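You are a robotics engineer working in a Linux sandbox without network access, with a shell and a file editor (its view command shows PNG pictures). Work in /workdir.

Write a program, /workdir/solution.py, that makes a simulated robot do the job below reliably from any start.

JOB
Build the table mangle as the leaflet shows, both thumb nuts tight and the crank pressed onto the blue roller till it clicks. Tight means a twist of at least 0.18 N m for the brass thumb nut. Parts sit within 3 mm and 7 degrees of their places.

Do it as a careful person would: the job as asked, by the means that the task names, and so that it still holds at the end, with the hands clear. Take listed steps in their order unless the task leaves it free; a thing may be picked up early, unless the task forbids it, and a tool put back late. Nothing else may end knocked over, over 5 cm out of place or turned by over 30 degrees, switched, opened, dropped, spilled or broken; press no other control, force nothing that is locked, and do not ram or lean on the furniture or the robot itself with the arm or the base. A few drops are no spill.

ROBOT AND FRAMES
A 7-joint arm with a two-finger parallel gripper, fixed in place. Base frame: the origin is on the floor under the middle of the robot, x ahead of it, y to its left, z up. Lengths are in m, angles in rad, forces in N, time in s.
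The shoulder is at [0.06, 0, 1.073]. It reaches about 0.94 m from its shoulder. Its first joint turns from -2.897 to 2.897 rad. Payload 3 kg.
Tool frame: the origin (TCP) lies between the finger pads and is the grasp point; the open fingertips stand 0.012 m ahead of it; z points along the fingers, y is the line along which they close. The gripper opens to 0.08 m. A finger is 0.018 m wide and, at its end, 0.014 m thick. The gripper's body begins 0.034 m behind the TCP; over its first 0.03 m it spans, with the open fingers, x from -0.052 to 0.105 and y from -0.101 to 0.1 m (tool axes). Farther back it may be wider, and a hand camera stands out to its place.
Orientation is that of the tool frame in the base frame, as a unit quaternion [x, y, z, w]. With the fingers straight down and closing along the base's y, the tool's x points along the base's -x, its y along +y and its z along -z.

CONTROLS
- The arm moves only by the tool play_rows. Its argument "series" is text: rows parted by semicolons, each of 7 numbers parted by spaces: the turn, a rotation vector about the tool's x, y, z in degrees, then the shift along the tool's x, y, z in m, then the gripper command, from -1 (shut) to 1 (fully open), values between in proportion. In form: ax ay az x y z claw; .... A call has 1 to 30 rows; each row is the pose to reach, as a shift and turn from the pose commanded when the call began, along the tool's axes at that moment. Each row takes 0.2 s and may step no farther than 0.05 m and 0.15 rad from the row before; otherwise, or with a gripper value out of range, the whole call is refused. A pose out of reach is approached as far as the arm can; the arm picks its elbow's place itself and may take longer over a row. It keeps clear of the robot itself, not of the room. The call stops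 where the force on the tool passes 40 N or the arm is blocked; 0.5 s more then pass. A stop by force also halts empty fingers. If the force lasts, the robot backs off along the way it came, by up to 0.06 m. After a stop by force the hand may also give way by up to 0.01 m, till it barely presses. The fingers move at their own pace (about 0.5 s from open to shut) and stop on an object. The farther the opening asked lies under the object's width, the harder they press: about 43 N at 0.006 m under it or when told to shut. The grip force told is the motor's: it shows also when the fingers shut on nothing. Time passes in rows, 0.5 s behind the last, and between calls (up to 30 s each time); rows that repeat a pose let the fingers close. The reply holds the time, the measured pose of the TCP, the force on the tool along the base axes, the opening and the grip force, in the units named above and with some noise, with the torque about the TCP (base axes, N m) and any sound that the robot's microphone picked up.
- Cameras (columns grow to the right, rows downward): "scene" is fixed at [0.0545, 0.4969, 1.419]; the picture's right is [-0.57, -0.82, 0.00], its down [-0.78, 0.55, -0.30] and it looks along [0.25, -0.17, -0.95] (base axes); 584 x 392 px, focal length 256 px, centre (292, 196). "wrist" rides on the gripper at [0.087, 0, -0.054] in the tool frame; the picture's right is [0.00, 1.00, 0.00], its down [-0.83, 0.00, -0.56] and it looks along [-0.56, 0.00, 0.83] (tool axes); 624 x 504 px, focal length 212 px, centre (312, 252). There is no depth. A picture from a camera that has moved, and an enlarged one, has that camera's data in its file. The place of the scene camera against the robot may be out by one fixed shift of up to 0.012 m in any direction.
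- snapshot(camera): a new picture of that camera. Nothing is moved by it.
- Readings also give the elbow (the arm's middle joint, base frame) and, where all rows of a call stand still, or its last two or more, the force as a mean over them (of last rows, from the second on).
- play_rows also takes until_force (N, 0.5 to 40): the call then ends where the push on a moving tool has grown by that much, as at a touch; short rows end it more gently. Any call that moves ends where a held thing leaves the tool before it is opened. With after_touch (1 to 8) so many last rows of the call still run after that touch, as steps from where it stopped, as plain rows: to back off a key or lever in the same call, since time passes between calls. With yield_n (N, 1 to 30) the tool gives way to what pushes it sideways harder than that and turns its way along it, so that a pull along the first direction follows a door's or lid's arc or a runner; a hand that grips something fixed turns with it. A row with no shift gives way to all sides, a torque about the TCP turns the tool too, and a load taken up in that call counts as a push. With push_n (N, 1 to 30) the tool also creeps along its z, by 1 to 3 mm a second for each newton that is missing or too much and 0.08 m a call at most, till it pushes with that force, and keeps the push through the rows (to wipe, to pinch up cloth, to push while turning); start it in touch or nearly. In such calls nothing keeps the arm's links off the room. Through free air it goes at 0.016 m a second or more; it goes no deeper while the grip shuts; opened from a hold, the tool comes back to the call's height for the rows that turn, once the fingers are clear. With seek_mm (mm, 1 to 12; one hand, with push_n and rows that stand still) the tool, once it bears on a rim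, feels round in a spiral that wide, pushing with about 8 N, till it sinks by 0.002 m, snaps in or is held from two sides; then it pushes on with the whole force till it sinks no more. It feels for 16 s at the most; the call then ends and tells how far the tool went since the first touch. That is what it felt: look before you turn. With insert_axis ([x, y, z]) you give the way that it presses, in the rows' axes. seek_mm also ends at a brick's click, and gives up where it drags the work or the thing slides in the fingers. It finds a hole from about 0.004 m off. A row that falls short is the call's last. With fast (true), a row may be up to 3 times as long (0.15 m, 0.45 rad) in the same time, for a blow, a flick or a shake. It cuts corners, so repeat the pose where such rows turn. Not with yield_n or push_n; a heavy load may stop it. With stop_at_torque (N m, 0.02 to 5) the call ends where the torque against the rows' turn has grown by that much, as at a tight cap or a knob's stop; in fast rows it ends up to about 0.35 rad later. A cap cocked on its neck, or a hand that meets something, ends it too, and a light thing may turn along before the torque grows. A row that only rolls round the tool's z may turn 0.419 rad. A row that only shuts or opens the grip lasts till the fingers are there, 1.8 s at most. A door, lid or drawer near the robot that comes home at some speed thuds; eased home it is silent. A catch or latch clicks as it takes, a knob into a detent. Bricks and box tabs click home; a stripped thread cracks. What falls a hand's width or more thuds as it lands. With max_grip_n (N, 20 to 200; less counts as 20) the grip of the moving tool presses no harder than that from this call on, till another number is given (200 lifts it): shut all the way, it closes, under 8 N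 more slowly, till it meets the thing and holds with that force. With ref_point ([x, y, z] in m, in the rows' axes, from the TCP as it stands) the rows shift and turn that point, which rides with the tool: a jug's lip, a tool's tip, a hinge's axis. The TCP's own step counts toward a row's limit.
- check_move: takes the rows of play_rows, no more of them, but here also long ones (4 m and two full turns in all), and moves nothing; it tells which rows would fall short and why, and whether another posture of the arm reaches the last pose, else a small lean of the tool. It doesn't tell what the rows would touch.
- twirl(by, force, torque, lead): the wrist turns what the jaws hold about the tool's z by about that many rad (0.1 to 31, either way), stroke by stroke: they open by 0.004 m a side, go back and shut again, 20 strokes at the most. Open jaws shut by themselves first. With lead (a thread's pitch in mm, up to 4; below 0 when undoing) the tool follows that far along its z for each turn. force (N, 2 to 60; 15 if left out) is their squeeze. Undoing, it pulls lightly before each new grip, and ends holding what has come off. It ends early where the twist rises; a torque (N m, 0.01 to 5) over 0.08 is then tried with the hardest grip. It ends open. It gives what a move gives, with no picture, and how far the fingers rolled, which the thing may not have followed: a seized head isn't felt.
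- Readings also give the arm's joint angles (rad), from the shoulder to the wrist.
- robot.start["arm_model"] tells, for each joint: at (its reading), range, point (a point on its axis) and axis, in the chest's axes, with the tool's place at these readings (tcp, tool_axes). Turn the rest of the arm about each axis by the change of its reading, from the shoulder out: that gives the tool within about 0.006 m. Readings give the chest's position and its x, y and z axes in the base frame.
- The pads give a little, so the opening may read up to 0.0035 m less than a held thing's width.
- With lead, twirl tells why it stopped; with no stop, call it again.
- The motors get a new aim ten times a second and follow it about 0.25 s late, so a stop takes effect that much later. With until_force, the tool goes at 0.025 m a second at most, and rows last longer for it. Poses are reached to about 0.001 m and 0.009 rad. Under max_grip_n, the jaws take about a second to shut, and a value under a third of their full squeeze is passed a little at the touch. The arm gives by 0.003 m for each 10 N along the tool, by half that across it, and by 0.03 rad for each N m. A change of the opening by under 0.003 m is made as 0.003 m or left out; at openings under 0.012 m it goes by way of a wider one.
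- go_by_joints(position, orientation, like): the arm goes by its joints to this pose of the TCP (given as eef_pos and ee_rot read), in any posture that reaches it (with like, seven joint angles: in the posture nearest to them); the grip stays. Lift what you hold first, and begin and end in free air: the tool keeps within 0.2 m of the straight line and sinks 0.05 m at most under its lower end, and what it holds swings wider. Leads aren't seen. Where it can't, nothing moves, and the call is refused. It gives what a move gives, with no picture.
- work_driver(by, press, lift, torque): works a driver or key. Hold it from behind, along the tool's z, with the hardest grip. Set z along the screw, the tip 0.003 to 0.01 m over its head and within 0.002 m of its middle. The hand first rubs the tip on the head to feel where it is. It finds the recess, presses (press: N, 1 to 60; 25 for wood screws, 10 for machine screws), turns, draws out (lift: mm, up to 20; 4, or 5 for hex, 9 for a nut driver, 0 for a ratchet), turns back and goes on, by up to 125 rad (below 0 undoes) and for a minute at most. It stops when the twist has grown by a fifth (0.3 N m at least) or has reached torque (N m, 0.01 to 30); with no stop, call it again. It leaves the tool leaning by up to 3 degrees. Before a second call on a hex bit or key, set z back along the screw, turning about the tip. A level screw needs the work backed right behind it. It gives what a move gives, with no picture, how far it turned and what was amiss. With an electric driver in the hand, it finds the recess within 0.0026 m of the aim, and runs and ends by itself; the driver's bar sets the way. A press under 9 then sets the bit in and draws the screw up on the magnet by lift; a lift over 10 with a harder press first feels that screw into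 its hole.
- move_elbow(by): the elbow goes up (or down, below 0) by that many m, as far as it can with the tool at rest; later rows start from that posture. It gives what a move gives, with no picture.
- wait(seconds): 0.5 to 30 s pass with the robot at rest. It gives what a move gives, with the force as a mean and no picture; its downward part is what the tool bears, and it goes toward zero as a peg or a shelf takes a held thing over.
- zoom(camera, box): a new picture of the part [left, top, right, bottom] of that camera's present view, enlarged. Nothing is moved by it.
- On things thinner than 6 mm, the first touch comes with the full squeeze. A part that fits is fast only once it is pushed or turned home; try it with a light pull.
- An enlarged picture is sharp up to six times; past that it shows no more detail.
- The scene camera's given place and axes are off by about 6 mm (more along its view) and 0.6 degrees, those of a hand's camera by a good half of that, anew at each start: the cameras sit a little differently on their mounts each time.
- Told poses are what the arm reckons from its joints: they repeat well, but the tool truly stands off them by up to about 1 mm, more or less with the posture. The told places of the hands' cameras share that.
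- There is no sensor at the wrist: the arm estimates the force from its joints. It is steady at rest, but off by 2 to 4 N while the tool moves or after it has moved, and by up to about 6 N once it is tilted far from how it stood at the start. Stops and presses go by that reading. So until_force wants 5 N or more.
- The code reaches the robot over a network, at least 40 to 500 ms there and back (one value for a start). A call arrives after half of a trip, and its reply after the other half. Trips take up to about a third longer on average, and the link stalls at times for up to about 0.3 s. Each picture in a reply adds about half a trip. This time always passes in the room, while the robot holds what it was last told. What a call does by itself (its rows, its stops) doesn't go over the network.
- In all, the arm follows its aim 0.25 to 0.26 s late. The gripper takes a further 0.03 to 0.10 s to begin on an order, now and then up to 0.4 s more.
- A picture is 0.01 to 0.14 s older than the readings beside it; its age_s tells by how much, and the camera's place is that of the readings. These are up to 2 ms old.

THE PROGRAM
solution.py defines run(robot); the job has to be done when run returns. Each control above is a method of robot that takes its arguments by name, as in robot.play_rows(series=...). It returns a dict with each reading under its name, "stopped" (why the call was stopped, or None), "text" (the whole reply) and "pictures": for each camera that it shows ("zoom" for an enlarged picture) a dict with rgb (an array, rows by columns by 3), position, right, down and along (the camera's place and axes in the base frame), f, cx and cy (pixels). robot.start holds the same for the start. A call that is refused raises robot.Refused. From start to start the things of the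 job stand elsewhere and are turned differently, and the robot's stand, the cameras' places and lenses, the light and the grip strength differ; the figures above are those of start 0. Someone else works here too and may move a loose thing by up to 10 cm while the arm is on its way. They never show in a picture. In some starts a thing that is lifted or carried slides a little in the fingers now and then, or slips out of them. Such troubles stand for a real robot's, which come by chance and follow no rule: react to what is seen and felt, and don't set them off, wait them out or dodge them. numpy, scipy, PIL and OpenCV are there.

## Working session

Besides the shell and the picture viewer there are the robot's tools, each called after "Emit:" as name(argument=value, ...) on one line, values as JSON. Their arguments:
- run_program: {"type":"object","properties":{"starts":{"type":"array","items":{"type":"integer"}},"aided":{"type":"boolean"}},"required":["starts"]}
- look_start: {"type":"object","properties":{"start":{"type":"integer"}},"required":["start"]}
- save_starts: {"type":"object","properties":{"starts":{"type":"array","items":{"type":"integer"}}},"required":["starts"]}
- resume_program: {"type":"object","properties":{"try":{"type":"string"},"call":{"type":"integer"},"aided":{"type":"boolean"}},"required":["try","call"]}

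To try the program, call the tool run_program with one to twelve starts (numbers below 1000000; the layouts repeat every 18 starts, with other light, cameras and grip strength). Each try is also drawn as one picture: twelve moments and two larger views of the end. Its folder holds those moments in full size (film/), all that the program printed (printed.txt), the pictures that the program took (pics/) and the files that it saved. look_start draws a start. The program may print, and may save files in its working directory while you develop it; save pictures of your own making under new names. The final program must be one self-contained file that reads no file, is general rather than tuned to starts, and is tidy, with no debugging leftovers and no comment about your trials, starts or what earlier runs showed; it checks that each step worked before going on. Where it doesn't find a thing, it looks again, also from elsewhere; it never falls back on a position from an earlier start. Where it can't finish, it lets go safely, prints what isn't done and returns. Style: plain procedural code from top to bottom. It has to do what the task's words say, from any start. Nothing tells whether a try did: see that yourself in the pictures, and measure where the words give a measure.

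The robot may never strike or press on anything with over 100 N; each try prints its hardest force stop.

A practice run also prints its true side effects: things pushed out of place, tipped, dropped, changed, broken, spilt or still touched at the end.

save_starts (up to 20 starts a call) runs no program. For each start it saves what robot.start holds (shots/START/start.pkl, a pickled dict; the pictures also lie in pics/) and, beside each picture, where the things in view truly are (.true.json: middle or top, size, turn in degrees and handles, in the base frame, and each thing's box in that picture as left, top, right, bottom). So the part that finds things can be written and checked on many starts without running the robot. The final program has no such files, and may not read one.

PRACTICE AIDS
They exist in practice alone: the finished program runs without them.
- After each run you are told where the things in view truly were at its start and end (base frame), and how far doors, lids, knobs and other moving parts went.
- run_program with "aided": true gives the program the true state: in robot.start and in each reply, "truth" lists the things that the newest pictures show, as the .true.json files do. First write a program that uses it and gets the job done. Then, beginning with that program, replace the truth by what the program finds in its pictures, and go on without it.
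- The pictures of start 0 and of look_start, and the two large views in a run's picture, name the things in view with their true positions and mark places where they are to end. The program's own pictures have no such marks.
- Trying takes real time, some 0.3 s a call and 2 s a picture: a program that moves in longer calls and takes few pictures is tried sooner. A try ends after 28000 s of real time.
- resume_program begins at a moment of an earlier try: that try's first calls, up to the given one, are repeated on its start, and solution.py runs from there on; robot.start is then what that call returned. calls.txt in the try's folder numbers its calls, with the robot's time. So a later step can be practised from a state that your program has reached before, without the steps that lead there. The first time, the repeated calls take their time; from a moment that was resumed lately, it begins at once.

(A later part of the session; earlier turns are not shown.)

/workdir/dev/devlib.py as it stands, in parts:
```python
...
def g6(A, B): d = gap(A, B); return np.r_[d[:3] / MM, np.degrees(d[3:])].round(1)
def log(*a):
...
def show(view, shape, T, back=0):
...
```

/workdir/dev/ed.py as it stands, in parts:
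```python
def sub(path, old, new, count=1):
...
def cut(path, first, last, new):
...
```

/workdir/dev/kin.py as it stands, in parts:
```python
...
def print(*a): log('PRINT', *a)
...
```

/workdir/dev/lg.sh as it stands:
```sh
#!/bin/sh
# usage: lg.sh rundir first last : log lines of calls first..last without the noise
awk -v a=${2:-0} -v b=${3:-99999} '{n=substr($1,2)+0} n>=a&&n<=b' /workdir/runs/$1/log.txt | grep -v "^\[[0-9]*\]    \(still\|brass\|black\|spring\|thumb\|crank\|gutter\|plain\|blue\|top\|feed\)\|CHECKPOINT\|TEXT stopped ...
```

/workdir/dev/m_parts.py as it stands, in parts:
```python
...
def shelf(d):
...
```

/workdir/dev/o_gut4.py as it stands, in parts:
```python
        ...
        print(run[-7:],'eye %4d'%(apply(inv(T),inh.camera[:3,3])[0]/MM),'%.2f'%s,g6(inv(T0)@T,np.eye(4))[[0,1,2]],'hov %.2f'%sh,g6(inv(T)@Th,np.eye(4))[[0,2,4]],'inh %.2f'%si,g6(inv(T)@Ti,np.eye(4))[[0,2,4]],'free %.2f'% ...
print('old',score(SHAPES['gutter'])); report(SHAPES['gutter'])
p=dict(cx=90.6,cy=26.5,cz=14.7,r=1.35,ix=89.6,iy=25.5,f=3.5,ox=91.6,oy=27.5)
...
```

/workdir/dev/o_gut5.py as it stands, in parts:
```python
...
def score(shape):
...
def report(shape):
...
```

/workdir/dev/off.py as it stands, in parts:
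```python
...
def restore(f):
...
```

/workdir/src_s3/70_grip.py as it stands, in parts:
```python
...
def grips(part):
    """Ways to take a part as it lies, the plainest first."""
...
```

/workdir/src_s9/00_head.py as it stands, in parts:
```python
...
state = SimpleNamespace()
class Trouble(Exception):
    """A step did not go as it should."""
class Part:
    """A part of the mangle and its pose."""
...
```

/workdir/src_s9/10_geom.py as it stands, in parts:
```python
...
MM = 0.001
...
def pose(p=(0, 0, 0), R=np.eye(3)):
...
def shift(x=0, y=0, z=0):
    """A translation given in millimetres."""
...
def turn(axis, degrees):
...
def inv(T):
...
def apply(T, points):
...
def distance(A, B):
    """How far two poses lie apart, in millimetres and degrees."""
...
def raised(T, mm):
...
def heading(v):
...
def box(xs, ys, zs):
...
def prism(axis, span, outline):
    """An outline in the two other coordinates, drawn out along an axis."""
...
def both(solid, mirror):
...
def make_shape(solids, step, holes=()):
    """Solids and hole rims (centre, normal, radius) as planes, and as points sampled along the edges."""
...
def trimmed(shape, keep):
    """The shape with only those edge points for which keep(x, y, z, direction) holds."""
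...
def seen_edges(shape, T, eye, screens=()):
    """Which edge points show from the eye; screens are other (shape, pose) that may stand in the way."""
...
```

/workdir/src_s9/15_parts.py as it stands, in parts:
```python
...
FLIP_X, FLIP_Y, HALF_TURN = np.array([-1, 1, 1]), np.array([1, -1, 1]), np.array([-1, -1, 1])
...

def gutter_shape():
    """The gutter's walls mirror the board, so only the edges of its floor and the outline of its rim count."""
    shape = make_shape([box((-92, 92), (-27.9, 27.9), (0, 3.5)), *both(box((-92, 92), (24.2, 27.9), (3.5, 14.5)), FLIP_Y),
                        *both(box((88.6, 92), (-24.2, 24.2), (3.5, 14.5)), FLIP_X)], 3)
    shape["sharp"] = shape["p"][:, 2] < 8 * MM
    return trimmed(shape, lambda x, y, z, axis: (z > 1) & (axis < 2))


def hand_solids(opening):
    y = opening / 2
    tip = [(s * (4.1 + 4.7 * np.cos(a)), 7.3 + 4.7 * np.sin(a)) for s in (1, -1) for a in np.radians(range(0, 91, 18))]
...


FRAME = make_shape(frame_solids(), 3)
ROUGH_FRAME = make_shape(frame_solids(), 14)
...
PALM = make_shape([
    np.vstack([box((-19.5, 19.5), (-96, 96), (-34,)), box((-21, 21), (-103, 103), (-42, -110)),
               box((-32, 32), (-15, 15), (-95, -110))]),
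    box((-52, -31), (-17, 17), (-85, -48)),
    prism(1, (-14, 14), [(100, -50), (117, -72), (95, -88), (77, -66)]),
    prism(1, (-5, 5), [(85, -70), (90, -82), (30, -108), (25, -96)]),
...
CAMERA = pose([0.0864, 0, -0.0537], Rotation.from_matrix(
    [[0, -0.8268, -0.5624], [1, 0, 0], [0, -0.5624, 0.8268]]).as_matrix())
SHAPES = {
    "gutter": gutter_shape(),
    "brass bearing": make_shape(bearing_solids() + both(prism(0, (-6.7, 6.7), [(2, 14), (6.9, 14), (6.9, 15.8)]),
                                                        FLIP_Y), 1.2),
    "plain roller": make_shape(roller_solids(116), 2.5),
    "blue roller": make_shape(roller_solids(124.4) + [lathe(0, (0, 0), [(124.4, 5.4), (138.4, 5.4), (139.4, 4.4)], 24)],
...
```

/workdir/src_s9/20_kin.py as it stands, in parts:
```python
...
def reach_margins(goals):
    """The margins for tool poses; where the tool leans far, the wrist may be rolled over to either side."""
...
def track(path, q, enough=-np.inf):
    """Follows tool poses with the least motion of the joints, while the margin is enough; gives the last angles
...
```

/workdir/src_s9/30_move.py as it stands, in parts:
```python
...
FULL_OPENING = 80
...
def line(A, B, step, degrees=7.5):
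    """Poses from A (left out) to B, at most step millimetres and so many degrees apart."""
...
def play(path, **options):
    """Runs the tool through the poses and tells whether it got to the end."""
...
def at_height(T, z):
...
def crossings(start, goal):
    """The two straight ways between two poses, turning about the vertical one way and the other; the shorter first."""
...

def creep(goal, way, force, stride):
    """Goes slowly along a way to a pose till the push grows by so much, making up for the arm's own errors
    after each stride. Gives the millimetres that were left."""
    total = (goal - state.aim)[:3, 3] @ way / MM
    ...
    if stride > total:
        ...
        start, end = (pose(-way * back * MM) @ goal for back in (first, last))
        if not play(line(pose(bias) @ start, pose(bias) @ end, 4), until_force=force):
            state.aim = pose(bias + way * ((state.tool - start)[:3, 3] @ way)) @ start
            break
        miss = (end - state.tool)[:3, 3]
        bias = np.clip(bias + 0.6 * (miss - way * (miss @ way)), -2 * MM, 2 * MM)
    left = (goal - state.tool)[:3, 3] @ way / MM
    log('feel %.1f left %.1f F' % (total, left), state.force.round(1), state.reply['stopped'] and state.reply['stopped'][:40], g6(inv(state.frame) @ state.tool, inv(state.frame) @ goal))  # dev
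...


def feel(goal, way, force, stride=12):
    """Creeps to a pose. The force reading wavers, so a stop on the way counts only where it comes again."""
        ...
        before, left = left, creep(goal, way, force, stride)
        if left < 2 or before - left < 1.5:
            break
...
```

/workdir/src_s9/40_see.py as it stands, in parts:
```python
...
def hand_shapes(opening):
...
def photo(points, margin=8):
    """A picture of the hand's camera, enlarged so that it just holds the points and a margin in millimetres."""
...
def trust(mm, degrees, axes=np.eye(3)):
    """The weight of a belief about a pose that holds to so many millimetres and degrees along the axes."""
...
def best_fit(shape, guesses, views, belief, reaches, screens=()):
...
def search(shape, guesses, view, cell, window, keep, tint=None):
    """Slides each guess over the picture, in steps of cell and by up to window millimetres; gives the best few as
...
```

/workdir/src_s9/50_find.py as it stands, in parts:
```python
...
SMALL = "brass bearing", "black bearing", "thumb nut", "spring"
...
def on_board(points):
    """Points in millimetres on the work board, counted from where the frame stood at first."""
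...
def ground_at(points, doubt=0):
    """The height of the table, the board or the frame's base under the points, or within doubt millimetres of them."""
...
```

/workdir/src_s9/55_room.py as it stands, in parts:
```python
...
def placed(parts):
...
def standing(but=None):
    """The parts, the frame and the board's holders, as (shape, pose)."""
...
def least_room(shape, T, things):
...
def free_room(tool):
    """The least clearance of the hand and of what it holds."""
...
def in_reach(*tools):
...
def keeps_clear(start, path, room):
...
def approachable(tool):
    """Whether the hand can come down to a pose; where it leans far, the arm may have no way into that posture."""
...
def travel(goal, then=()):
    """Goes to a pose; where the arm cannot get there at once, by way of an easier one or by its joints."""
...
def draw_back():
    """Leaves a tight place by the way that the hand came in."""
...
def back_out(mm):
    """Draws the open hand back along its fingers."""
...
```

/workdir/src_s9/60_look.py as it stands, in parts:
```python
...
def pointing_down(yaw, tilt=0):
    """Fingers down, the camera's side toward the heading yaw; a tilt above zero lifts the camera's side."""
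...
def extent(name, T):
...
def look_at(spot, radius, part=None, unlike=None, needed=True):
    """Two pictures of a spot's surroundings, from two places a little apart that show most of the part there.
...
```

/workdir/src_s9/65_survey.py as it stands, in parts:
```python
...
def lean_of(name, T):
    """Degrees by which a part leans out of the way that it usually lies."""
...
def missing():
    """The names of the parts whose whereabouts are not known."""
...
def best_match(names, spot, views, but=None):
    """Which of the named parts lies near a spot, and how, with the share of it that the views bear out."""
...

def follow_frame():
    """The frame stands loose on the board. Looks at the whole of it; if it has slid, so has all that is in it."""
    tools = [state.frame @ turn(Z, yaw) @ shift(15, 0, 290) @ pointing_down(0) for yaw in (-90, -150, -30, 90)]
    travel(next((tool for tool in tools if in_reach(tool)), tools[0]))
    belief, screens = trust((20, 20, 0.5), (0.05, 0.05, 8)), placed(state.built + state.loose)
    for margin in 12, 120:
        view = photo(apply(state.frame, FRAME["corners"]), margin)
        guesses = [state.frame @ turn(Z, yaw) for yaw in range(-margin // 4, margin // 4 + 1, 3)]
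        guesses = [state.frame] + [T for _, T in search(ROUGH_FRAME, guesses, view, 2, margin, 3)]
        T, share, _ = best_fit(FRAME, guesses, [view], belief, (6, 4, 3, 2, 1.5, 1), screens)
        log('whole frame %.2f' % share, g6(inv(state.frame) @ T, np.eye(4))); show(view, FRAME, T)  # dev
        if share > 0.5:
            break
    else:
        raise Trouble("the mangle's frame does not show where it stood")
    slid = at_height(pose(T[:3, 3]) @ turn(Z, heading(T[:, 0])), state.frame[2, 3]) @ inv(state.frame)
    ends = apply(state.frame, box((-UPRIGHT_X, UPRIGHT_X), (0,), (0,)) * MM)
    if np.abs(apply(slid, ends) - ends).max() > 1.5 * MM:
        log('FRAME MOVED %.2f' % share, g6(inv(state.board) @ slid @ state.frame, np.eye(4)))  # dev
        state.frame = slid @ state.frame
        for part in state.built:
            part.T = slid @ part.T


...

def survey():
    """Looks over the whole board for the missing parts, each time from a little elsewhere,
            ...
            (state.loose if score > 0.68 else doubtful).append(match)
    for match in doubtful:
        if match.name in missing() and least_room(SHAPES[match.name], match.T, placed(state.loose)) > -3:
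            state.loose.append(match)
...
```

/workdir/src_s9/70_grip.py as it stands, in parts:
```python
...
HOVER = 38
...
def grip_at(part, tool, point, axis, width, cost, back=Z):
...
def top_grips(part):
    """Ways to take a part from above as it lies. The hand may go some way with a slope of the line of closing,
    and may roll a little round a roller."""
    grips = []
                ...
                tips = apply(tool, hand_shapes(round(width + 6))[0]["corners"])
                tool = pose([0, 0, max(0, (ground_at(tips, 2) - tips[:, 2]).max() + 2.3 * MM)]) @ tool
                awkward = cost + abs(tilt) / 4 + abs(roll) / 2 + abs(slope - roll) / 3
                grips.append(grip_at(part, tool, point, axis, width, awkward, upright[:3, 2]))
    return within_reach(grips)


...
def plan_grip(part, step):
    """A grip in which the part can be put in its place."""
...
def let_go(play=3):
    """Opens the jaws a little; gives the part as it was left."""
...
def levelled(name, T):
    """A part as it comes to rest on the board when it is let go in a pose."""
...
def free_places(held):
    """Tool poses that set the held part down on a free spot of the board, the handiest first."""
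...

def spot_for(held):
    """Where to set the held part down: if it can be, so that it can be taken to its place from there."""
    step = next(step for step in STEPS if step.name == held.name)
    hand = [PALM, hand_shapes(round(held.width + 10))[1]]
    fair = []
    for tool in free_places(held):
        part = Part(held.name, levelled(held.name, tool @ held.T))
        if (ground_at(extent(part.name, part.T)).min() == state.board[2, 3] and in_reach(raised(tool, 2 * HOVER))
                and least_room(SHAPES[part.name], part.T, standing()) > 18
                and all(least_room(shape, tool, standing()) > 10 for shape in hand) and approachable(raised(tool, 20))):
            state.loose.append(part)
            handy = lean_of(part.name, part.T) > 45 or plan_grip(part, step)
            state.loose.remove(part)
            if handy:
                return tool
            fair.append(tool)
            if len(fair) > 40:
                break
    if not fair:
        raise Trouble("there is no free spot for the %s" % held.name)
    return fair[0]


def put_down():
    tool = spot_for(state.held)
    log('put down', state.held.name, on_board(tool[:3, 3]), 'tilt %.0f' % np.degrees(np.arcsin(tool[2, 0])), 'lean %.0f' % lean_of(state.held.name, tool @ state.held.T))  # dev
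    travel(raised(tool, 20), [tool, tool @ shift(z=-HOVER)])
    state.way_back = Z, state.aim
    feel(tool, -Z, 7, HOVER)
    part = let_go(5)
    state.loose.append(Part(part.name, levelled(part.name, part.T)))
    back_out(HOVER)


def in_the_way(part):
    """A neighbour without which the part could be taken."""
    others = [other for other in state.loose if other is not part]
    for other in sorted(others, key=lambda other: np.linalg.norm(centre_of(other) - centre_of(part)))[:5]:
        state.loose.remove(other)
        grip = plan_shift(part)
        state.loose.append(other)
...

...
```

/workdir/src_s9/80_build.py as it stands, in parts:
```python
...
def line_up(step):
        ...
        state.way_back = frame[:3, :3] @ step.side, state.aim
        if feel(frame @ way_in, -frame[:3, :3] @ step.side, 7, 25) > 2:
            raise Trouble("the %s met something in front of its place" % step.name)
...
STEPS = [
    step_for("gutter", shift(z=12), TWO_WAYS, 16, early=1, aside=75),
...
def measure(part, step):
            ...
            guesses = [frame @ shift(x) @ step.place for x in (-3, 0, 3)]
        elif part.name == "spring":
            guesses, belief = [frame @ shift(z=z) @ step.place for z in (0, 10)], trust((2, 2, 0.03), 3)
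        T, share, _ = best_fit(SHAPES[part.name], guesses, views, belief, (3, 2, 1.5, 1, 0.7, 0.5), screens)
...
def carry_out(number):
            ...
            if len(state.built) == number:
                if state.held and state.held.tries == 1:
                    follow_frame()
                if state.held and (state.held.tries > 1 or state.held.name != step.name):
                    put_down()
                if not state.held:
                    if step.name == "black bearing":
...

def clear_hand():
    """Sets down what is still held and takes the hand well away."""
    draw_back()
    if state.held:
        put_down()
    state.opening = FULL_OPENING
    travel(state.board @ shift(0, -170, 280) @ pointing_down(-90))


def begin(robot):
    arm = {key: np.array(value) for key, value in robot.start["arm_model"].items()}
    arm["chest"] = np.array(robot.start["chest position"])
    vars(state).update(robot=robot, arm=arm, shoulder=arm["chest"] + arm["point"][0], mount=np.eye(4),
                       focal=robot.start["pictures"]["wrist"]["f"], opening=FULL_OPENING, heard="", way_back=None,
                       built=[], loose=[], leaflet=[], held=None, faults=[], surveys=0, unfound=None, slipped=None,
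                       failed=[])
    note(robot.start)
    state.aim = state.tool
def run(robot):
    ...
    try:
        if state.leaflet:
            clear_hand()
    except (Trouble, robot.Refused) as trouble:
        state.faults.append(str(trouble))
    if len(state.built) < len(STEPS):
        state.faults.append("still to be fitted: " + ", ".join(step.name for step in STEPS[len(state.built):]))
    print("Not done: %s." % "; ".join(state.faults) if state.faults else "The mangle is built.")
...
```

```bash
cd /workdir && python - <<'E'
s=open('dev/o_gut4.py').read()
head=s[:s.index("print('old'")]
open('dev/o_gut5.py','w').write(head+'''
def shape_of(tx,ty,H,ix,iy,f,ox,oy,rx,mode):
    shape=make_shape([box((-ox,ox),(-oy,oy),(0,f)),*both(prism(0,(-ox,ox),[(iy,f),(oy,f),(oy,H),(ty,H)]),FLIP_Y),*both(prism(1,(-oy,oy),[(ix,f),(ox,f),(ox,H),(tx,H)]),FLIP_X)],3)
    shape["sharp"] = (shape["p"][:, 2] < 8 * MM) | (np.abs(shape["p"][:,0])>rx*MM)
    return trimmed(shape, lambda x, y, z, axis: ((z > 1)|(mode&(axis==1))) & (axis < 2))
for rx,mode in (99,False),(91.5,False),(91.5,True):
  p=dict(tx=89.9,ty=24.8,H=14,ix=88.3,iy=24.2,f=4.3,ox=92,oy=27.9,rx=rx,mode=mode)
  print(score(shape_of(**p))); report(shape_of(**p))
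''')
E
time python dev/o_gut5.py
```

```text
0.8763206033845188
start13 eye  122 0.93 [ 0.75 -0.59  0.06] hov 0.89 [-0.04  0.02 -0.04] inh 0.82 [ 0.82  0.43 -0.33] free 0.86 [ 1.16  0.71 -0.48]
start14 eye  121 0.93 [ 0.83 -0.41  0.51] hov 0.92 [-0.22 -0.21 -0.02] inh 0.88 [ 0.63  0.47 -0.36] free 0.89 [ 0.9  0.7 -0.5]
_start4 eye  120 0.92 [-0.8   0.4   0.19] hov 0.91 [0.18 0.05 0.11] inh 0.84 [ 0.35  0.52 -0.11] free 0.87 [ 2.22  0.78 -0.16]
_start7 eye  116 0.95 [ 0.26 -0.9   0.37] hov 0.88 [-0.4  -0.18 -0.08] inh 0.82 [ 0.18  0.33 -0.05] free 0.85 [-0.88  0.33 -0.17]
start58 eye  131 0.98 [0.23 0.41 0.61] hov 0.97 [ 0.11 -0.17  0.05] inh 0.80 [-0.08  0.14  0.04] free 0.84 [ 0.5   0.55 -0.3 ]
start61 eye  127 0.97 [-0.15 -0.2   0.84] hov 0.88 [-0.18 -0.65  0.15] inh 0.85 [ 0.33  0.12 -0.13] free 0.88 [ 2.45  0.13 -0.33]
start65 eye  129 0.91 [ 0.15 -0.11  0.51] hov 0.90 [ 0.65  0.32 -0.23] inh 0.82 [ 0.74  0.44 -0.2 ] free 0.93 [-0.24  0.76 -0.19]
start68 eye  126 0.90 [-0.96 -0.48  0.02] hov 0.95 [ 0.72  0.32 -0.02] inh 0.51 [-0.23 -0.14  0.2 ] free 0.66 [-0.73 -2.04 -0.23]
start72 eye  -52 0.94 [-0.36 -0.32  0.99] hov 0.79 [ 1.15 -0.45  0.04] inh 0.76 [-0.37  0.13  0.15] free 0.80 [4.94 0.59 0.41]
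start74 eye  126 0.89 [0.5  1.03 0.3 ] hov 0.86 [-0.14 -0.28  0.25] inh 0.79 [-0.36  0.07  0.07] free 0.83 [0.79 1.48 1.45]
start77 eye  120 0.89 [-0.15  0.96  0.53] hov 0.88 [ 0.8   0.35 -0.08] inh 0.77 [0.1  0.32 0.18] free 0.86 [-0.13  0.83  0.65]
start82 eye  126 0.89 [0.18 1.03 0.39] hov 0.90 [-0.04 -0.06 -0.45] inh 0.78 [ 0.37  0.29 -0.04] free 0.90 [-0.7   1.17  0.68]
start83 eye  123 0.91 [0.39 0.82 0.42] hov 0.87 [ 0.   -0.19 -0.16] inh 0.82 [-0.12  0.27  0.13] free 0.93 [-0.76  0.67 -0.15]
start84 eye  124 0.92 [-0.74 -0.04  0.79] hov 0.89 [ 0.84 -0.09 -0.25] inh 0.83 [0.28 0.24 0.12] free 0.91 [ 0.78  0.64 -0.21]
0.8664077220984582
start13 eye  122 0.93 [ 0.75 -0.59  0.06] hov 0.87 [-0.33 -0.01 -0.09] inh 0.74 [ 0.76  0.42 -0.33] free 0.84 [ 0.25  0.63 -0.59]
start14 eye  121 0.93 [ 0.83 -0.41  0.51] hov 0.90 [-0.52 -0.2  -0.08] inh 0.81 [ 0.65  0.47 -0.35] free 0.86 [-2.3   0.72 -0.34]
_start4 eye  120 0.92 [-0.8   0.4   0.19] hov 0.88 [-0.14  0.06  0.02] inh 0.83 [ 0.03  0.51 -0.13] free 0.84 [ 0.11  0.76 -0.09]
_start7 eye  116 0.95 [ 0.26 -0.9   0.37] hov 0.87 [-0.78 -0.23 -0.15] inh 0.76 [ 0.14  0.33 -0.05] free 0.87 [-0.76  0.35 -0.16]
start58 eye  131 0.98 [0.23 0.41 0.61] hov 0.96 [-0.12 -0.2  -0.  ] inh 0.78 [-0.34  0.14  0.04] free 0.84 [ 0.22  0.53 -0.31]
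start61 eye  127 0.97 [-0.15 -0.2   0.84] hov 0.90 [-0.33 -0.67  0.11] inh 0.87 [ 0.2   0.12 -0.13] free 0.89 [ 0.34  0.13 -0.26]
start65 eye  129 0.91 [ 0.15 -0.11  0.51] hov 0.90 [ 0.31  0.29 -0.31] inh 0.85 [ 0.23  0.43 -0.21] free 0.90 [ 0.38  0.77 -0.19]
start68 eye  126 0.90 [-0.96 -0.48  0.02] hov 0.85 [ 0.31  0.28 -0.11] inh 0.46 [-0.19 -0.15  0.2 ] free 0.64 [-2.32 -2.02 -0.63]
start72 eye  -52 0.94 [-0.36 -0.32  0.99] hov 0.79 [ 1.15 -0.45  0.04] inh 0.76 [-0.37  0.13  0.15] free 0.80 [4.94 0.59 0.41]
start74 eye  126 0.89 [0.5  1.03 0.3 ] hov 0.84 [-0.3  -0.3   0.23] inh 0.79 [-0.53  0.06  0.06] free 0.81 [-0.64  0.15  0.22]
start77 eye  120 0.89 [-0.15  0.96  0.53] hov 0.84 [ 0.47  0.33 -0.17] inh 0.78 [-0.2   0.32  0.17] free 0.85 [-0.45  0.83  0.66]
start82 eye  126 0.89 [0.18 1.03 0.39] hov 0.89 [-0.32 -0.09 -0.48] inh 0.77 [-0.22  0.29 -0.09] free 0.92 [-0.17  1.06 -0.19]
start83 eye  123 0.91 [0.39 0.82 0.42] hov 0.85 [-0.16 -0.2  -0.2 ] inh 0.78 [-0.32  0.26  0.14] free 0.92 [-0.15  0.67 -0.14]
start84 eye  124 0.92 [-0.74 -0.04  0.79] hov 0.83 [ 0.6  -0.11 -0.31] inh 0.79 [0.06 0.24 0.1 ] free 0.93 [ 0.54  0.64 -0.2 ]
0.8633445036308621
start13 eye  122 0.93 [ 0.75 -0.59  0.06] hov 0.87 [-0.25  0.01 -0.09] inh 0.73 [ 0.6   0.38 -0.31] free 0.84 [ 0.06  0.61 -0.59]
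start14 eye  121 0.93 [ 0.83 -0.41  0.51] hov 0.86 [-0.44 -0.2  -0.09] inh 0.82 [ 0.51  0.46 -0.34] free 0.84 [ 0.71  0.66 -0.47]
_start4 eye  120 0.92 [-0.8   0.4   0.19] hov 0.89 [ 0.03  0.08 -0.01] inh 0.86 [ 0.1   0.51 -0.15] free 0.86 [ 0.19  0.75 -0.14]
_start7 eye  116 0.95 [ 0.26 -0.9   0.37] hov 0.82 [-0.56 -0.17 -0.16] inh 0.81 [-0.65  0.28 -0.11] free 0.87 [-0.68  0.37 -0.18]
start58 eye  131 0.98 [0.23 0.41 0.61] hov 0.90 [-0.13 -0.21 -0.  ] inh 0.78 [-0.2   0.16 -0.02] free 0.82 [ 0.3   0.51 -0.38]
start61 eye  127 0.97 [-0.15 -0.2   0.84] hov 0.86 [-0.32 -0.66  0.11] inh 0.87 [ 0.16  0.12 -0.11] free 0.87 [ 0.25  0.16 -0.18]
start65 eye  129 0.91 [ 0.15 -0.11  0.51] hov 0.89 [ 0.41  0.32 -0.32] inh 0.89 [ 0.33  0.43 -0.26] free 0.92 [ 0.51  0.73 -0.29]
start68 eye  126 0.90 [-0.96 -0.48  0.02] hov 0.92 [-0.9   0.18 -0.38] inh 0.50 [-0.43 -0.21  0.28] free 0.69 [-1.84 -2.06 -1.08]
start72 eye  -52 0.94 [-0.36 -0.32  0.99] hov 0.79 [ 1.15 -0.45  0.04] inh 0.76 [-0.37  0.13  0.15] free 0.80 [4.94 0.59 0.41]
start74 eye  126 0.89 [0.5  1.03 0.3 ] hov 0.83 [-0.16 -0.26  0.17] inh 0.81 [-0.38  0.06  0.01] free 0.82 [-1.68  0.05  0.27]
start77 eye  120 0.89 [-0.15  0.96  0.53] hov 0.87 [ 0.71  0.37 -0.14] inh 0.82 [0.01 0.33 0.09] free 0.85 [0.03 0.79 0.34]
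start82 eye  126 0.89 [0.18 1.03 0.39] hov 0.87 [-0.29 -0.06 -0.53] inh 0.71 [ 0.34  0.28 -0.09] free 0.88 [-0.17  1.12 -0.1 ]
start83 eye  123 0.91 [0.39 0.82 0.42] hov 0.86 [-0.1  -0.18 -0.2 ] inh 0.84 [-0.48  0.26  0.15] free 0.92 [-0.11  0.66 -0.16]
start84 eye  124 0.92 [-0.74 -0.04  0.79] hov 0.86 [ 0.83 -0.09 -0.26] inh 0.83 [0.28 0.26 0.01] free 0.93 [ 0.67  0.62 -0.26]
real	0m9.710s
user	0m9.763s
sys	0m0.319s
```

```bash
cd /workdir && sh dev/lg.sh 035_start74 60 112 220; awk '$1>=70 && $1<=84' runs/035_start74/replies.txt | sed 's/| joint angles.*chest axes: \[\[[^|]*\]\]//' | cut -c1-330
```

```text
[62] match gutter 0.88 [ -58. -170.    8.] lean 0 truth gutter T0 [-1.   0.9 -0.7]
[62] grip gutter [47.  0. 20.] [0. 1. 0.] tilt 8 69.4
[65] hover fit 0.95 [ 0.6  0.9 -0.4 -0.4  0.5  0. ]
[67] feel 30.0 left 0.2 F [-0.9  0.  -1.1] None [ 0.6  0.4  0.2 -0.   0.1 -0.1]
[68] gripped w 55.3 of 55.4 F [-0.3  0.6 -0.4] [ 0.5 -0.5  0.3  0.2  0.1 -0.1]
[69] in hand 0.61/0.82 w 55.3 [ 0.5 -0.4 -0.5  0.   0.3  0.2] [ 2.3 -0.3 -1.1  0.2 -0.1  0.2]
[70] seat room 3.8
[72] in hand 0.79/0.90 w 55.3 [-0.   0.   0.  -0.  -0.   0.1] [-0.4 -0.1  0.5 -0.5 -0.   0.2]
[73] frame here 0.72 [-1.1 -0.4  0.6  0.   0.  -0. ]
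[76] feel 75.0 left 50.8 F [-2.  -0.1 -2.6] STOP [ -0.8 -50.8  -0.5  -0.3  -0.1  -1.8]
[79] feel 50.8 left 3.9 F [-10.6   7.4  -2.6] None [-0.4 -3.9 -0.5 -0.9 -0.1 -4.6]
[79] feel -0.0 left 3.9 F [-10.6   7.4  -2.6] None [-0.4 -3.9 -0.5 -0.9 -0.1 -4.6]
[79] TROUBLE the gutter met something in front of its place
[82] whole frame 0.84 [-0.3  0.2  0.3 -0.   0.   0.1]
[82] seat room 3.7
[85] in hand 0.51/0.80 w 55.4 [-0.  -0.  -0.  -0.   0.   0.1] [ 4.3 -0.7  2.  -0.4  0.6  1. ]
[85] seat room 1.1
[87] in hand 0.82/0.85 w 55.4 [ 0. -0. -0. -0. -0.  0.] [-4.2 -0.2 -0.8 -0.1 -0.2  0.1]
[88] frame here 0.77 [-0.8 -0.2  0.6  0.   0.   0. ]
[91] feel 75.0 left 53.7 F [-2.4  1.6 -2.8] STOP [  0.3 -53.7  -0.7  -0.3  -0.   -0.8]
[93] feel 53.7 left 29.6 F [-3.2 -0.7 -1.3] STOP [ -1.4 -29.6  -1.5  -0.8  -0.   -3.2]
[94] feel 29.6 left 27.6 F [-3.4  1.9 -1.8] STOP [ -1.2 -27.6  -2.5  -1.   -0.   -5.1]
[94] TROUBLE the gutter met something in front of its place
[95] put down gutter [-115.15 -199.11   20.29] tilt 8 lean 0
[95] DETOUR [0.01 0.42 0.13 2.39 0.25 0.34 1.52] [-45.54 -73.94  57.46] [-115.15 -199.1    40.29] 13.65148213725769
[97] DETOUR [ 0.14  0.13  0.23  2.57 -0.07  0.45  0.05] [-136.95 -144.45  130.06] [-115.15 -199.1    40.29] 13.65148213725769
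[98] DETOUR [ 0.17  0.13  0.2   2.57 -0.06  0.45  1.61] [-136.95 -144.45  130.06] [-115.15 -199.1    40.29] 13.65148213725769
[99] DETOUR [ 0.15  0.13  0.22  2.56 -0.07  0.45  0.05] [-136.95 -144.45  130.06] [-115.15 -199.1    40.29] 13.65148213725769
[100] DETOUR [ 0.18  0.13  0.2   2.56 -0.06  0.46  1.62] [-136.95 -144.45  130.06] [-115.15 -199.1    40.29] 13.65148213725769
[101] DETOUR [ 0.16  0.13  0.21  2.56 -0.06  0.46  0.05] [-136.95 -144.45  130.06] [-115.15 -199.1    40.29] 13.65148213725769
[102] DETOUR [ 0.18  0.13  0.19  2.56 -0.06  0.45  1.61] [-136.95 -144.45  130.06] [-115.15 -199.1    40.29] 13.65148213725769
[103] DETOUR [ 0.16  0.13  0.21  2.56 -0.06  0.46  0.05] [-136.95 -144.45  130.06] [-115.15 -199.1    40.29] 13.65148213725769
[104] TROUBLE no clear way was found
[104] put down gutter [-115.15 -199.11   20.29] tilt 8 lean 0
[104] DETOUR [ 0.18  0.13  0.19  2.57 -0.06  0.45  1.61] [-136.95 -144.45  130.06] [-115.15 -199.1    40.29] 13.65148213725769
[105] DETOUR [ 0.16  0.13  0.21  2.56 -0.07  0.45  0.05] [-136.95 -144.45  130.06] [-115.15 -199.1    40.29] 13.65148213725769
[106] DETOUR [ 0.19  0.13  0.19  2.57 -0.06  0.45  1.61] [-136.95 -144.45  130.06] [-115.15 -199.1    40.29] 13.65148213725769
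[107] DETOUR [ 0.17  0.13  0.21  2.56 -0.06  0.46  0.05] [-136.95 -144.45  130.06] [-115.15 -199.1    40.29] 13.65148213725769
[108] DETOUR [ 0.19  0.13  0.18  2.57 -0.05  0.45  1.61] [-136.95 -144.45  130.06] [-115.15 -199.1    40.29] 13.65148213725769
[109] DETOUR [ 0.07  0.13  0.29  2.56 -0.09  0.46  0.07] [-136.95 -144.45  130.06] [-115.15 -199.1    40.29] 13.65148213725769
[110] DETOUR [ 0.1   0.13  0.27  2.57 -0.07  0.45  1.62] [-136.95 -144.45  130.06] [-115.15 -199.1    40.29] 13.65148213725769
[111] DETOUR [ 0.09  0.13  0.28  2.57 -0.09  0.45  0.07] [-136.95 -144.45  130.06] [-115.15 -199.1    40.29] 13.65148213725769
[112] TROUBLE no clear way was found
[112] put down gutter [-115.15 -199.11   20.29] tilt 8 lean 0
[112] DETOUR [ 0.12  0.13  0.25  2.56 -0.07  0.45  1.61] [-136.95 -144.45  130.06] [-115.15 -199.1    40.29] 13.65148213725769
70 play_rows {} t: 192.0 | eef_pos: [0.459, 0.1351, 0.7862] | ee_rot: [0.753, 0.654, 0.048, -0.047] | ft_force: [-0.7, 0.0, -1.6] | ft_torque: [0.16, -0.09, 0.04] | grip_width: 0.0553 | finger_force: 30.1 
71 play_rows {} t: 195.0 | eef_pos: [0.5471, 0.0741, 0.786] | ee_rot: [0.705, 0.706, 0.053, -0.048] | ft_force: [-0.3, 0.9, -2.1] | ft_torque: [0.09, -0.07, 0.14] | grip_width: 0.0553 | finger_force: 29.6 
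72 zoom {'camera': 'wrist', 'box': [150, 208, 485, 479]} 
73 zoom {'camera': 'wrist', 'box': [205, 159, 624, 498]} 
74 play_rows {} t: 196.8 | eef_pos: [0.5473, 0.0749, 0.7868] | ee_rot: [0.705, 0.706, 0.053, -0.048] | ft_force: [-0.8, 0.2, -2.4] | ft_torque: [0.13, 0.0, 0.1] | grip_width: 0.0553 | finger_force: 29.9 
75 play_rows {'until_force': 7} t: 197.8 | eef_pos: [0.5519, 0.0755, 0.7868] | ee_rot: [0.705, 0.706, 0.053, -0.048] | ft_force: [-0.2, 1.2, -2.3] | ft_torque: [-0.07, -0.02, 0.04] | grip_width: 0.0553 | finger_force: 29.9 
76 play_rows {'until_force': 7} t: 199.9 | eef_pos: [0.571, 0.0765, 0.7862] | ee_rot: [0.715, 0.696, 0.051, -0.05] | ft_force: [-2.0, -0.1, -2.6] | ft_torque: [0.16, -0.11, 0.23] | grip_width: 0.0554 | finger_force: 30.5  | stopped in row 6: the force on the tool changed by as much as was asked; the commanded pose now lies on th
77 play_rows {'until_force': 7} t: 200.9 | eef_pos: [0.575, 0.0756, 0.7859] | ee_rot: [0.722, 0.689, 0.049, -0.051] | ft_force: [-4.7, 2.2, -1.2] | ft_torque: [0.14, 0.17, -0.42] | grip_width: 0.0554 | finger_force: 29.9 
78 play_rows {'until_force': 7} t: 202.8 | eef_pos: [0.5957, 0.0768, 0.7851] | ee_rot: [0.729, 0.681, 0.049, -0.052] | ft_force: [-8.7, 5.1, -2.7] | ft_torque: [0.12, 0.03, -1.1] | grip_width: 0.0582 | finger_force: 29.9 
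79 play_rows {'until_force': 7} t: 204.6 | eef_pos: [0.6179, 0.0761, 0.7862] | ee_rot: [0.732, 0.678, 0.049, -0.052] | ft_force: [-10.6, 7.4, -2.6] | ft_torque: [0.02, 0.02, -1.56] | grip_width: 0.0627 | finger_force: 29.7 
80 play_rows {} t: 207.0 | eef_pos: [0.5466, 0.0762, 0.7881] | ee_rot: [0.714, 0.697, 0.051, -0.05] | ft_force: [0.6, 0.2, -2.3] | ft_torque: [0.12, 0.21, 0.12] | grip_width: 0.0554 | finger_force: 30.0 
81 play_rows {} t: 212.1 | eef_pos: [0.6081, 0.0305, 1.0187] | ee_rot: [-0.001, 1.0, -0.003, -0.001] | ft_force: [-0.1, 0.5, -0.7] | ft_torque: [-0.08, 0.05, 0.09] | grip_width: 0.0554 | finger_force: 30.3 
82 zoom {'camera': 'wrist', 'box': [194, 96, 431, 288]} 
83 play_rows {} t: 217.9 | eef_pos: [0.5481, 0.0742, 0.7859] | ee_rot: [0.701, 0.709, 0.053, -0.05] | ft_force: [0.6, 1.0, -2.0] | ft_torque: [0.06, 0.04, 0.21] | grip_width: 0.0554 | finger_force: 30.1 
84 play_rows {} t: 218.7 | eef_pos: [0.5479, 0.0742, 0.786] | ee_rot: [0.704, 0.706, 0.053, -0.05] | ft_force: [0.1, 0.3, -2.2] | mean force: [0.51, 0.96, -2.25] | ft_torque: [0.1, -0.01, 0.15] | grip_width: 0.0554 | finger_force: 30.1 
```

```bash
cd /workdir && cat > dev/o_pd.py <<'E'
exec(open('/workdir/dev/off.py').read())
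restore('runs/035_start74/cp097.pkl'); state.failed=[]
tool=spot_for(state.held); goal=raised(tool,20); then=[tool,tool@shift(z=-HOVER)]
print(on_board(tool[:3,3]), heading(tool[:,0]), reach_margins([tool,goal]))
onward = [T for A, B in zip([goal, *then], then) for T in line(A, B, 15)]
for z in state.aim[2,3]+np.array([0,.04,.1]):
    start,end=at_height(state.aim,z),at_height(goal,z); up,down=line(state.aim,start,30),line(end,goal,25)
    for across in crossings(start,end):
        print(z,len(across),track(up+across,state.joints),track(up+across+down+onward,state.joints)[1],[round(free_room(T)) for T in across+down])
E
python dev/o_pd.py
```

```text
[-115.15 -199.11   20.29] 119.99999999990526 (array([[0.46, 0.39, 0.  , 2.62, 0.79, 0.2 , 0.73],
       [0.44, 0.32, 0.  , 2.65, 0.67, 0.23, 0.83]]), array([0.42, 0.38]))
0.8586634918756524 11 (array([0.19, 0.  , 0.19, 2.73, 0.32, 0.45, 1.13]), np.float64(0.3056362364516443)) 0.3056362364516443 [23, 10, -1, 4, 7, 11, 24, 30, 30, 30, 30, 30, 10, 1, 14]
0.8586634918756524 36 (array([-0.16,  0.  ,  0.53,  2.73,  0.32,  0.45, -5.16]), np.float64(-1.507700891417866)) -1.507700891417866 [30, 30, 30, 30, 30, 30, 29, 30, 30, 30, 30, 30, 30, 30, 30, 30, 30, 30, 30, 30, 30, 30, 30, 30, 30, 30, 30, 30, 30, 30, 30, 30, 30, 30, 30, 30, 30, 10, 1, 14]
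0.8986634918756524 11 (array([ 0.12, -0.12,  0.25,  2.73,  0.31,  0.58,  1.15]), np.float64(0.3104650696151934)) 0.30581847021454056 [27, 27, 27, 26, 25, 24, 24, 30, 30, 30, 30, 30, 30, 30, 9, 1, 14]
0.8986634918756524 36 (array([ 0.44, -0.12, -0.08,  2.73,  0.24,  0.57, -5.09]), np.float64(-1.4374228091398717)) -1.8300838009271092 [30, 30, 30, 30, 30, 30, 30, 30, 30, 30, 30, 30, 30, 30, 30, 30, 30, 30, 30, 30, 30, 30, 30, 30, 30, 30, 30, 30, 30, 30, 30, 30, 30, 30, 30, 30, 30, 30, 30, 9, 1, 14]
0.9586634918756524 11 (array([ 0.05, -0.29,  0.3 ,  2.69,  0.32,  0.78,  1.15]), np.float64(0.34919597314222894)) 0.3054663266674438 [30, 30, 30, 30, 30, 30, 30, 30, 30, 30, 30, 30, 30, 30, 30, 30, 13, 1, 14]
0.9586634918756524 36 (array([ 0.77, -0.31, -0.45,  2.7 ,  0.01,  0.75, -4.9 ]), np.float64(-1.2509377864510802)) -2.0628700965835614 [30, 30, 30, 30, 30, 30, 30, 30, 30, 30, 30, 30, 30, 30, 30, 30, 30, 30, 30, 30, 30, 30, 30, 30, 30, 30, 30, 30, 30, 30, 30, 30, 30, 30, 30, 30, 30, 30, 30, 30, 30, 13, 1, 14]
```

```bash
cd /workdir && cat dev/ed.py && python - <<'E'
exec(open('dev/ed.py').read())
cut('15','def gutter_shape','def hand_solids','''def gutter_shape():
    """The gutter's long walls mirror the board, so of these only the foot and the outline of the rim count."""
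    side = prism(0, (-92, 92), [(24.2, 4.3), (27.9, 4.3), (27.9, 14), (24.8, 14)])
    end = prism(1, (-27.9, 27.9), [(88.3, 4.3), (92, 4.3), (92, 14), (89.9, 14)])
    shape = make_shape([box((-92, 92), (-27.9, 27.9), (0, 4.3)), *both(side, FLIP_Y), *both(end, FLIP_X)], 3)
    shape["sharp"] = (shape["p"][:, 2] < 8 * MM) | (np.abs(shape["p"][:, 0]) > 91.5 * MM)
    return trimmed(shape, lambda x, y, z, axis: (axis == 1) | (axis == 0) & (z > 1))


''')
sub('30','''def creep(goal, way, force, stride):
    """Goes slowly along a way to a pose till the push grows by so much, making up for the arm's own errors
    after each stride. Gives the millimetres that were left."""''','''def wrenched():
    """Whether the hand is turned out of its pose, as by a long part that has caught with its end."""
    return distance(state.tool, state.aim)[1] > 1.4


def creep(goal, way, force, stride):
    """Goes slowly along a way to a pose till the push grows by so much, making up for the arm's own errors
    after each stride. Gives the millimetres that were left."""''')
sub('30','''        if not play(line(pose(bias) @ start, pose(bias) @ end, 4), until_force=force):
            state.aim = pose(bias + way * ((state.tool - start)[:3, 3] @ way)) @ start
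            break
''','''        if not play(line(pose(bias) @ start, pose(bias) @ end, 4), until_force=force):
            state.aim = pose(bias + way * ((state.tool - start)[:3, 3] @ way)) @ start
            break
        if wrenched():
            break
''')
E
grep -n "commanded pose now" runs/035_start74/replies.txt | head -1 | sed 's/.*stopped in/stopped in/'; grep -h "^\[[0-9]*\] feel" runs/03[345]*/log.txt | python -c "
import sys,re,numpy as np
A=[]
for l in sys.stdin:
    v=np.array(l.rsplit('[',1)[1].strip(' ]\n').split(),float); A.append(np.linalg.norm(v[3:]))
    if A[-1]>.8: print(l.strip()[:160])
print(np.percentile(A,[50,90,95]),len(A))"
```

```text
def sub(path, old, new, count=1):
    path = '/workdir/src/' + [f for f in __import__('os').listdir('/workdir/src') if f.startswith(path)][0]
    s = open(path).read()
    assert old in s, (path, old)
    open(path, 'w').write(s.replace(old, new, count))
def cut(path, first, last, new):
    path = '/workdir/src/' + [f for f in __import__('os').listdir('/workdir/src') if f.startswith(path)][0]
    s = open(path).read(); a = s.index(first); b = s.index(last, a) if last else len(s)
    open(path, 'w').write(s[:a] + new + s[b:])
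stopped in row 6: the force on the tool changed by as much as was asked; the commanded pose now lies on the row's line, as far along as the tool got
[78] feel 75.0 left 3.4 F [-12.1  -3.8   0.3] None [-1.4 -3.4 -0.3 -0.5  0.  -2.9]
[78] feel -0.0 left 3.4 F [-12.1  -3.8   0.3] None [-1.4 -3.4 -0.3 -0.5  0.  -2.9]
[76] feel 75.0 left 50.8 F [-2.  -0.1 -2.6] stopped in row 6: the force on the tool  [ -0.8 -50.8  -0.5  -0.3  -0.1  -1.8]
[79] feel 50.8 left 3.9 F [-10.6   7.4  -2.6] None [-0.4 -3.9 -0.5 -0.9 -0.1 -4.6]
[79] feel -0.0 left 3.9 F [-10.6   7.4  -2.6] None [-0.4 -3.9 -0.5 -0.9 -0.1 -4.6]
[91] feel 75.0 left 53.7 F [-2.4  1.6 -2.8] stopped in row 6: the force on the tool  [  0.3 -53.7  -0.7  -0.3  -0.   -0.8]
[93] feel 53.7 left 29.6 F [-3.2 -0.7 -1.3] stopped in row 7: the force on the tool  [ -1.4 -29.6  -1.5  -0.8  -0.   -3.2]
[94] feel 29.6 left 27.6 F [-3.4  1.9 -1.8] stopped in row 2: the force on the tool  [ -1.2 -27.6  -2.5  -1.   -0.   -5.1]
[0.24494897 0.45825757 0.5281208 ] 292
```

```bash
cd /workdir && python - <<'E'
exec(open('dev/ed.py').read())
sub('30','if left < 2 or before - left < 1.5:','if left < 2 or before - left < 1.5 or wrenched():')
sub('80','-frame[:3, :3] @ step.side, 7, 25) > 2','-frame[:3, :3] @ step.side, 7) > 2')
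# grips: shallow ones and the camera's end
sub('70','''                tool = pose([0, 0, max(0, (ground_at(tips, 2) - tips[:, 2]).max() + 2.3 * MM)]) @ tool
                awkward = cost + abs(tilt) / 4 + abs(roll) / 2 + abs(slope - roll) / 3
                grips.append(grip_at(part, tool, point, axis, width, awkward, upright[:3, 2]))
''','''                rise = max(0, (ground_at(tips, 2) - tips[:, 2]).max() / MM + 2.3)
                awkward = cost + abs(tilt) / 4 + abs(roll) / 2 + abs(slope - roll) / 3 + 4 * max(0, rise - 10)
                if part.name == "gutter" and (part.T[:3, :3] @ point) @ tool[:3, 0] < 0:
                    awkward += 8
                grips.append(grip_at(part, raised(tool, rise), point, axis, width, awkward, upright[:3, 2]))
''')
sub('70','''    and may roll a little round a roller."""''','''    and may roll a little round a roller. The gutter is best measured with the camera over its nearer end."""''')
cut('70','def spot_for','def in_the_way','''def spot_for(held):
    """Where to set the held part down: if it can be, so that it can be taken to its place from there."""
    step = next(step for step in STEPS if step.name == held.name)
    hand = [PALM, hand_shapes(round(held.width + 10))[1]]
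    fair = []
    for tool in free_places(held):
        part = Part(held.name, levelled(held.name, tool @ held.T))
        if (all(distance(tool, failed)[0] > 50 for failed in state.failed)
                and ground_at(extent(part.name, part.T)).min() == state.board[2, 3] and in_reach(raised(tool, 2 * HOVER))
                and least_room(SHAPES[part.name], part.T, standing()) > 18
                and all(least_room(shape, tool, standing()) > 10 for shape in hand) and approachable(raised(tool, 20))
                and keeps_clear(raised(tool, 160), [raised(tool, 20)], 7)):
            state.loose.append(part)
            handy = lean_of(part.name, part.T) > 45 or plan_grip(part, step)
            state.loose.remove(part)
            if handy:
                return tool
            fair.append(tool)
            if len(fair) > 40:
                break
    if not fair:
        raise Trouble("there is no free spot for the %s" % held.name)
    return fair[0]


def set_down_at(tool):
    """Lowers the held part toward a pose of the tool till it stands, and leaves it there."""
    state.way_back = Z, state.aim
    feel(tool, -Z, 7, HOVER)
    part = let_go(5)
    state.loose.append(Part(part.name, levelled(part.name, part.T)))
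    back_out(HOVER)


def put_down():
    tool = spot_for(state.held)
    log('put down', state.held.name, on_board(tool[:3, 3]), 'tilt %.0f' % np.degrees(np.arcsin(tool[2, 0])), 'lean %.0f' % lean_of(state.held.name, tool @ state.held.T))  # dev
    state.failed.append(tool)
    travel(raised(tool, 20), [tool, tool @ shift(z=-HOVER)])
    state.failed.clear()
    set_down_at(tool)


''')
cut('65','def follow_frame','    slid = at_height','''def follow_frame():
    """The frame stands loose on the board. Looks at the whole of it; if it has slid, so has all that is in it."""
    tools = [state.frame @ turn(Z, yaw) @ shift(15, 0, 290) @ pointing_down(0) for yaw in (-90, -150, -30, 90)]
    tool = next((tool for tool in tools if in_reach(tool)), tools[0])
    belief, screens = trust((20, 20, 0.5), (0.05, 0.05, 8)), placed(state.built + state.loose)
    if state.held:
        screens.append((SHAPES[state.held.name], tool @ state.held.T))
        eye = (tool @ CAMERA)[:3, 3]
        if len(seen_edges(FRAME, state.frame, eye, screens[-1:])) < 0.6 * len(seen_edges(FRAME, state.frame, eye)):
            return
    travel(tool)
    for margin in 12, 120:
        view = photo(apply(state.frame, FRAME["corners"]), margin)
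        guesses = [state.frame @ turn(Z, yaw) for yaw in range(-margin // 4, margin // 4 + 1, 3)]
        guesses = [state.frame] + [T for _, T in search(ROUGH_FRAME, guesses, view, 2, margin, 3)]
        T, share, _ = best_fit(FRAME, guesses, [view], belief, (6, 4, 3, 2, 1.5, 1), screens)
        log('whole frame %.2f' % share, g6(inv(state.frame) @ T, np.eye(4))); show(view, FRAME, T)  # dev
        if share > 0.5:
            break
    else:
        raise Trouble("the mangle's frame does not show where it stood")
''')
sub('80','''                if state.held and state.held.tries == 1:
                    follow_frame()
                if state.held and (state.held.tries > 1 or state.held.name != step.name):
                    put_down()
''','''                tries = state.held.tries if state.held else 0
                if state.held and (tries > 1 or state.held.name != step.name):
                    put_down()
                if tries:
                    if state.held:
                        state.held.tries += 0.5
                    follow_frame()
''')
sub('65','''def survey():''','''def look_under(shelf, wanted):
    """Looks in from the side under the feed shelf, which can hide a small part."""
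    names = [name for name in dict.fromkeys(wanted) if name in SMALL]
    views = names and look_at(apply(shelf.T, 8 * MM * Z), 55, needed=False)
    places = apply(shelf.T, box((-36, -12, 12, 36), (-12, 12), (8,)) * MM) if views else ()
    return max([(None, 0)] + [best_match(names, place, views) for place in places], key=lambda match: match[1])


def survey():''')
sub('65','''    for match in doubtful:
''','''    for shelf in [part for part in state.loose if part.name == "feed shelf"]:
        match, score = look_under(shelf, missing())
        if match:
            doubtful.insert(0 if score > 0.68 else len(doubtful), match)
    for match in doubtful:
''')
sub('80','''        elif part.name == "spring":
            guesses, belief''','''        elif part.name == "gutter":
            belief = trust((2, 2, 0.3), (0.5, 0.5, 3))
        elif part.name == "spring":
            guesses, belief''')
cut('80','def clear_hand','def begin','''def clear_hand():
    """Sets down what is still held, if need be right where the hand is, and takes the hand well away."""
    for attempt in range(4):
        try:
            draw_back()
            if state.held and attempt < 3:
                put_down()
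            elif state.held:
                set_down_at(at_height(state.aim, state.board[2, 3]))
            state.opening = FULL_OPENING
            return travel(state.board @ shift(0, -170, 280) @ pointing_down(-90))
        except (Trouble, state.robot.Refused) as trouble:
            print("Trying again: %s." % trouble)
    state.faults.append("the hand could not be taken away")


''')
sub('80','''    try:
        if state.leaflet:
            clear_hand()
    except (Trouble, robot.Refused) as trouble:
        state.faults.append(str(trouble))
''','''    if state.leaflet:
        clear_hand()
''')
E
grep -n "tries" src/*.py
```

```text
src/70_grip.py:239:    state.held = SimpleNamespace(name=part.name, width=grip.width, tries=0, seen=False,
src/80_build.py:26:            held.tries += 1
src/80_build.py:42:    state.held.tries += 1
src/80_build.py:333:                tries = state.held.tries if state.held else 0
src/80_build.py:334:                if state.held and (tries > 1 or state.held.name != step.name):
src/80_build.py:336:                if tries:
src/80_build.py:338:                        state.held.tries += 0.5
```

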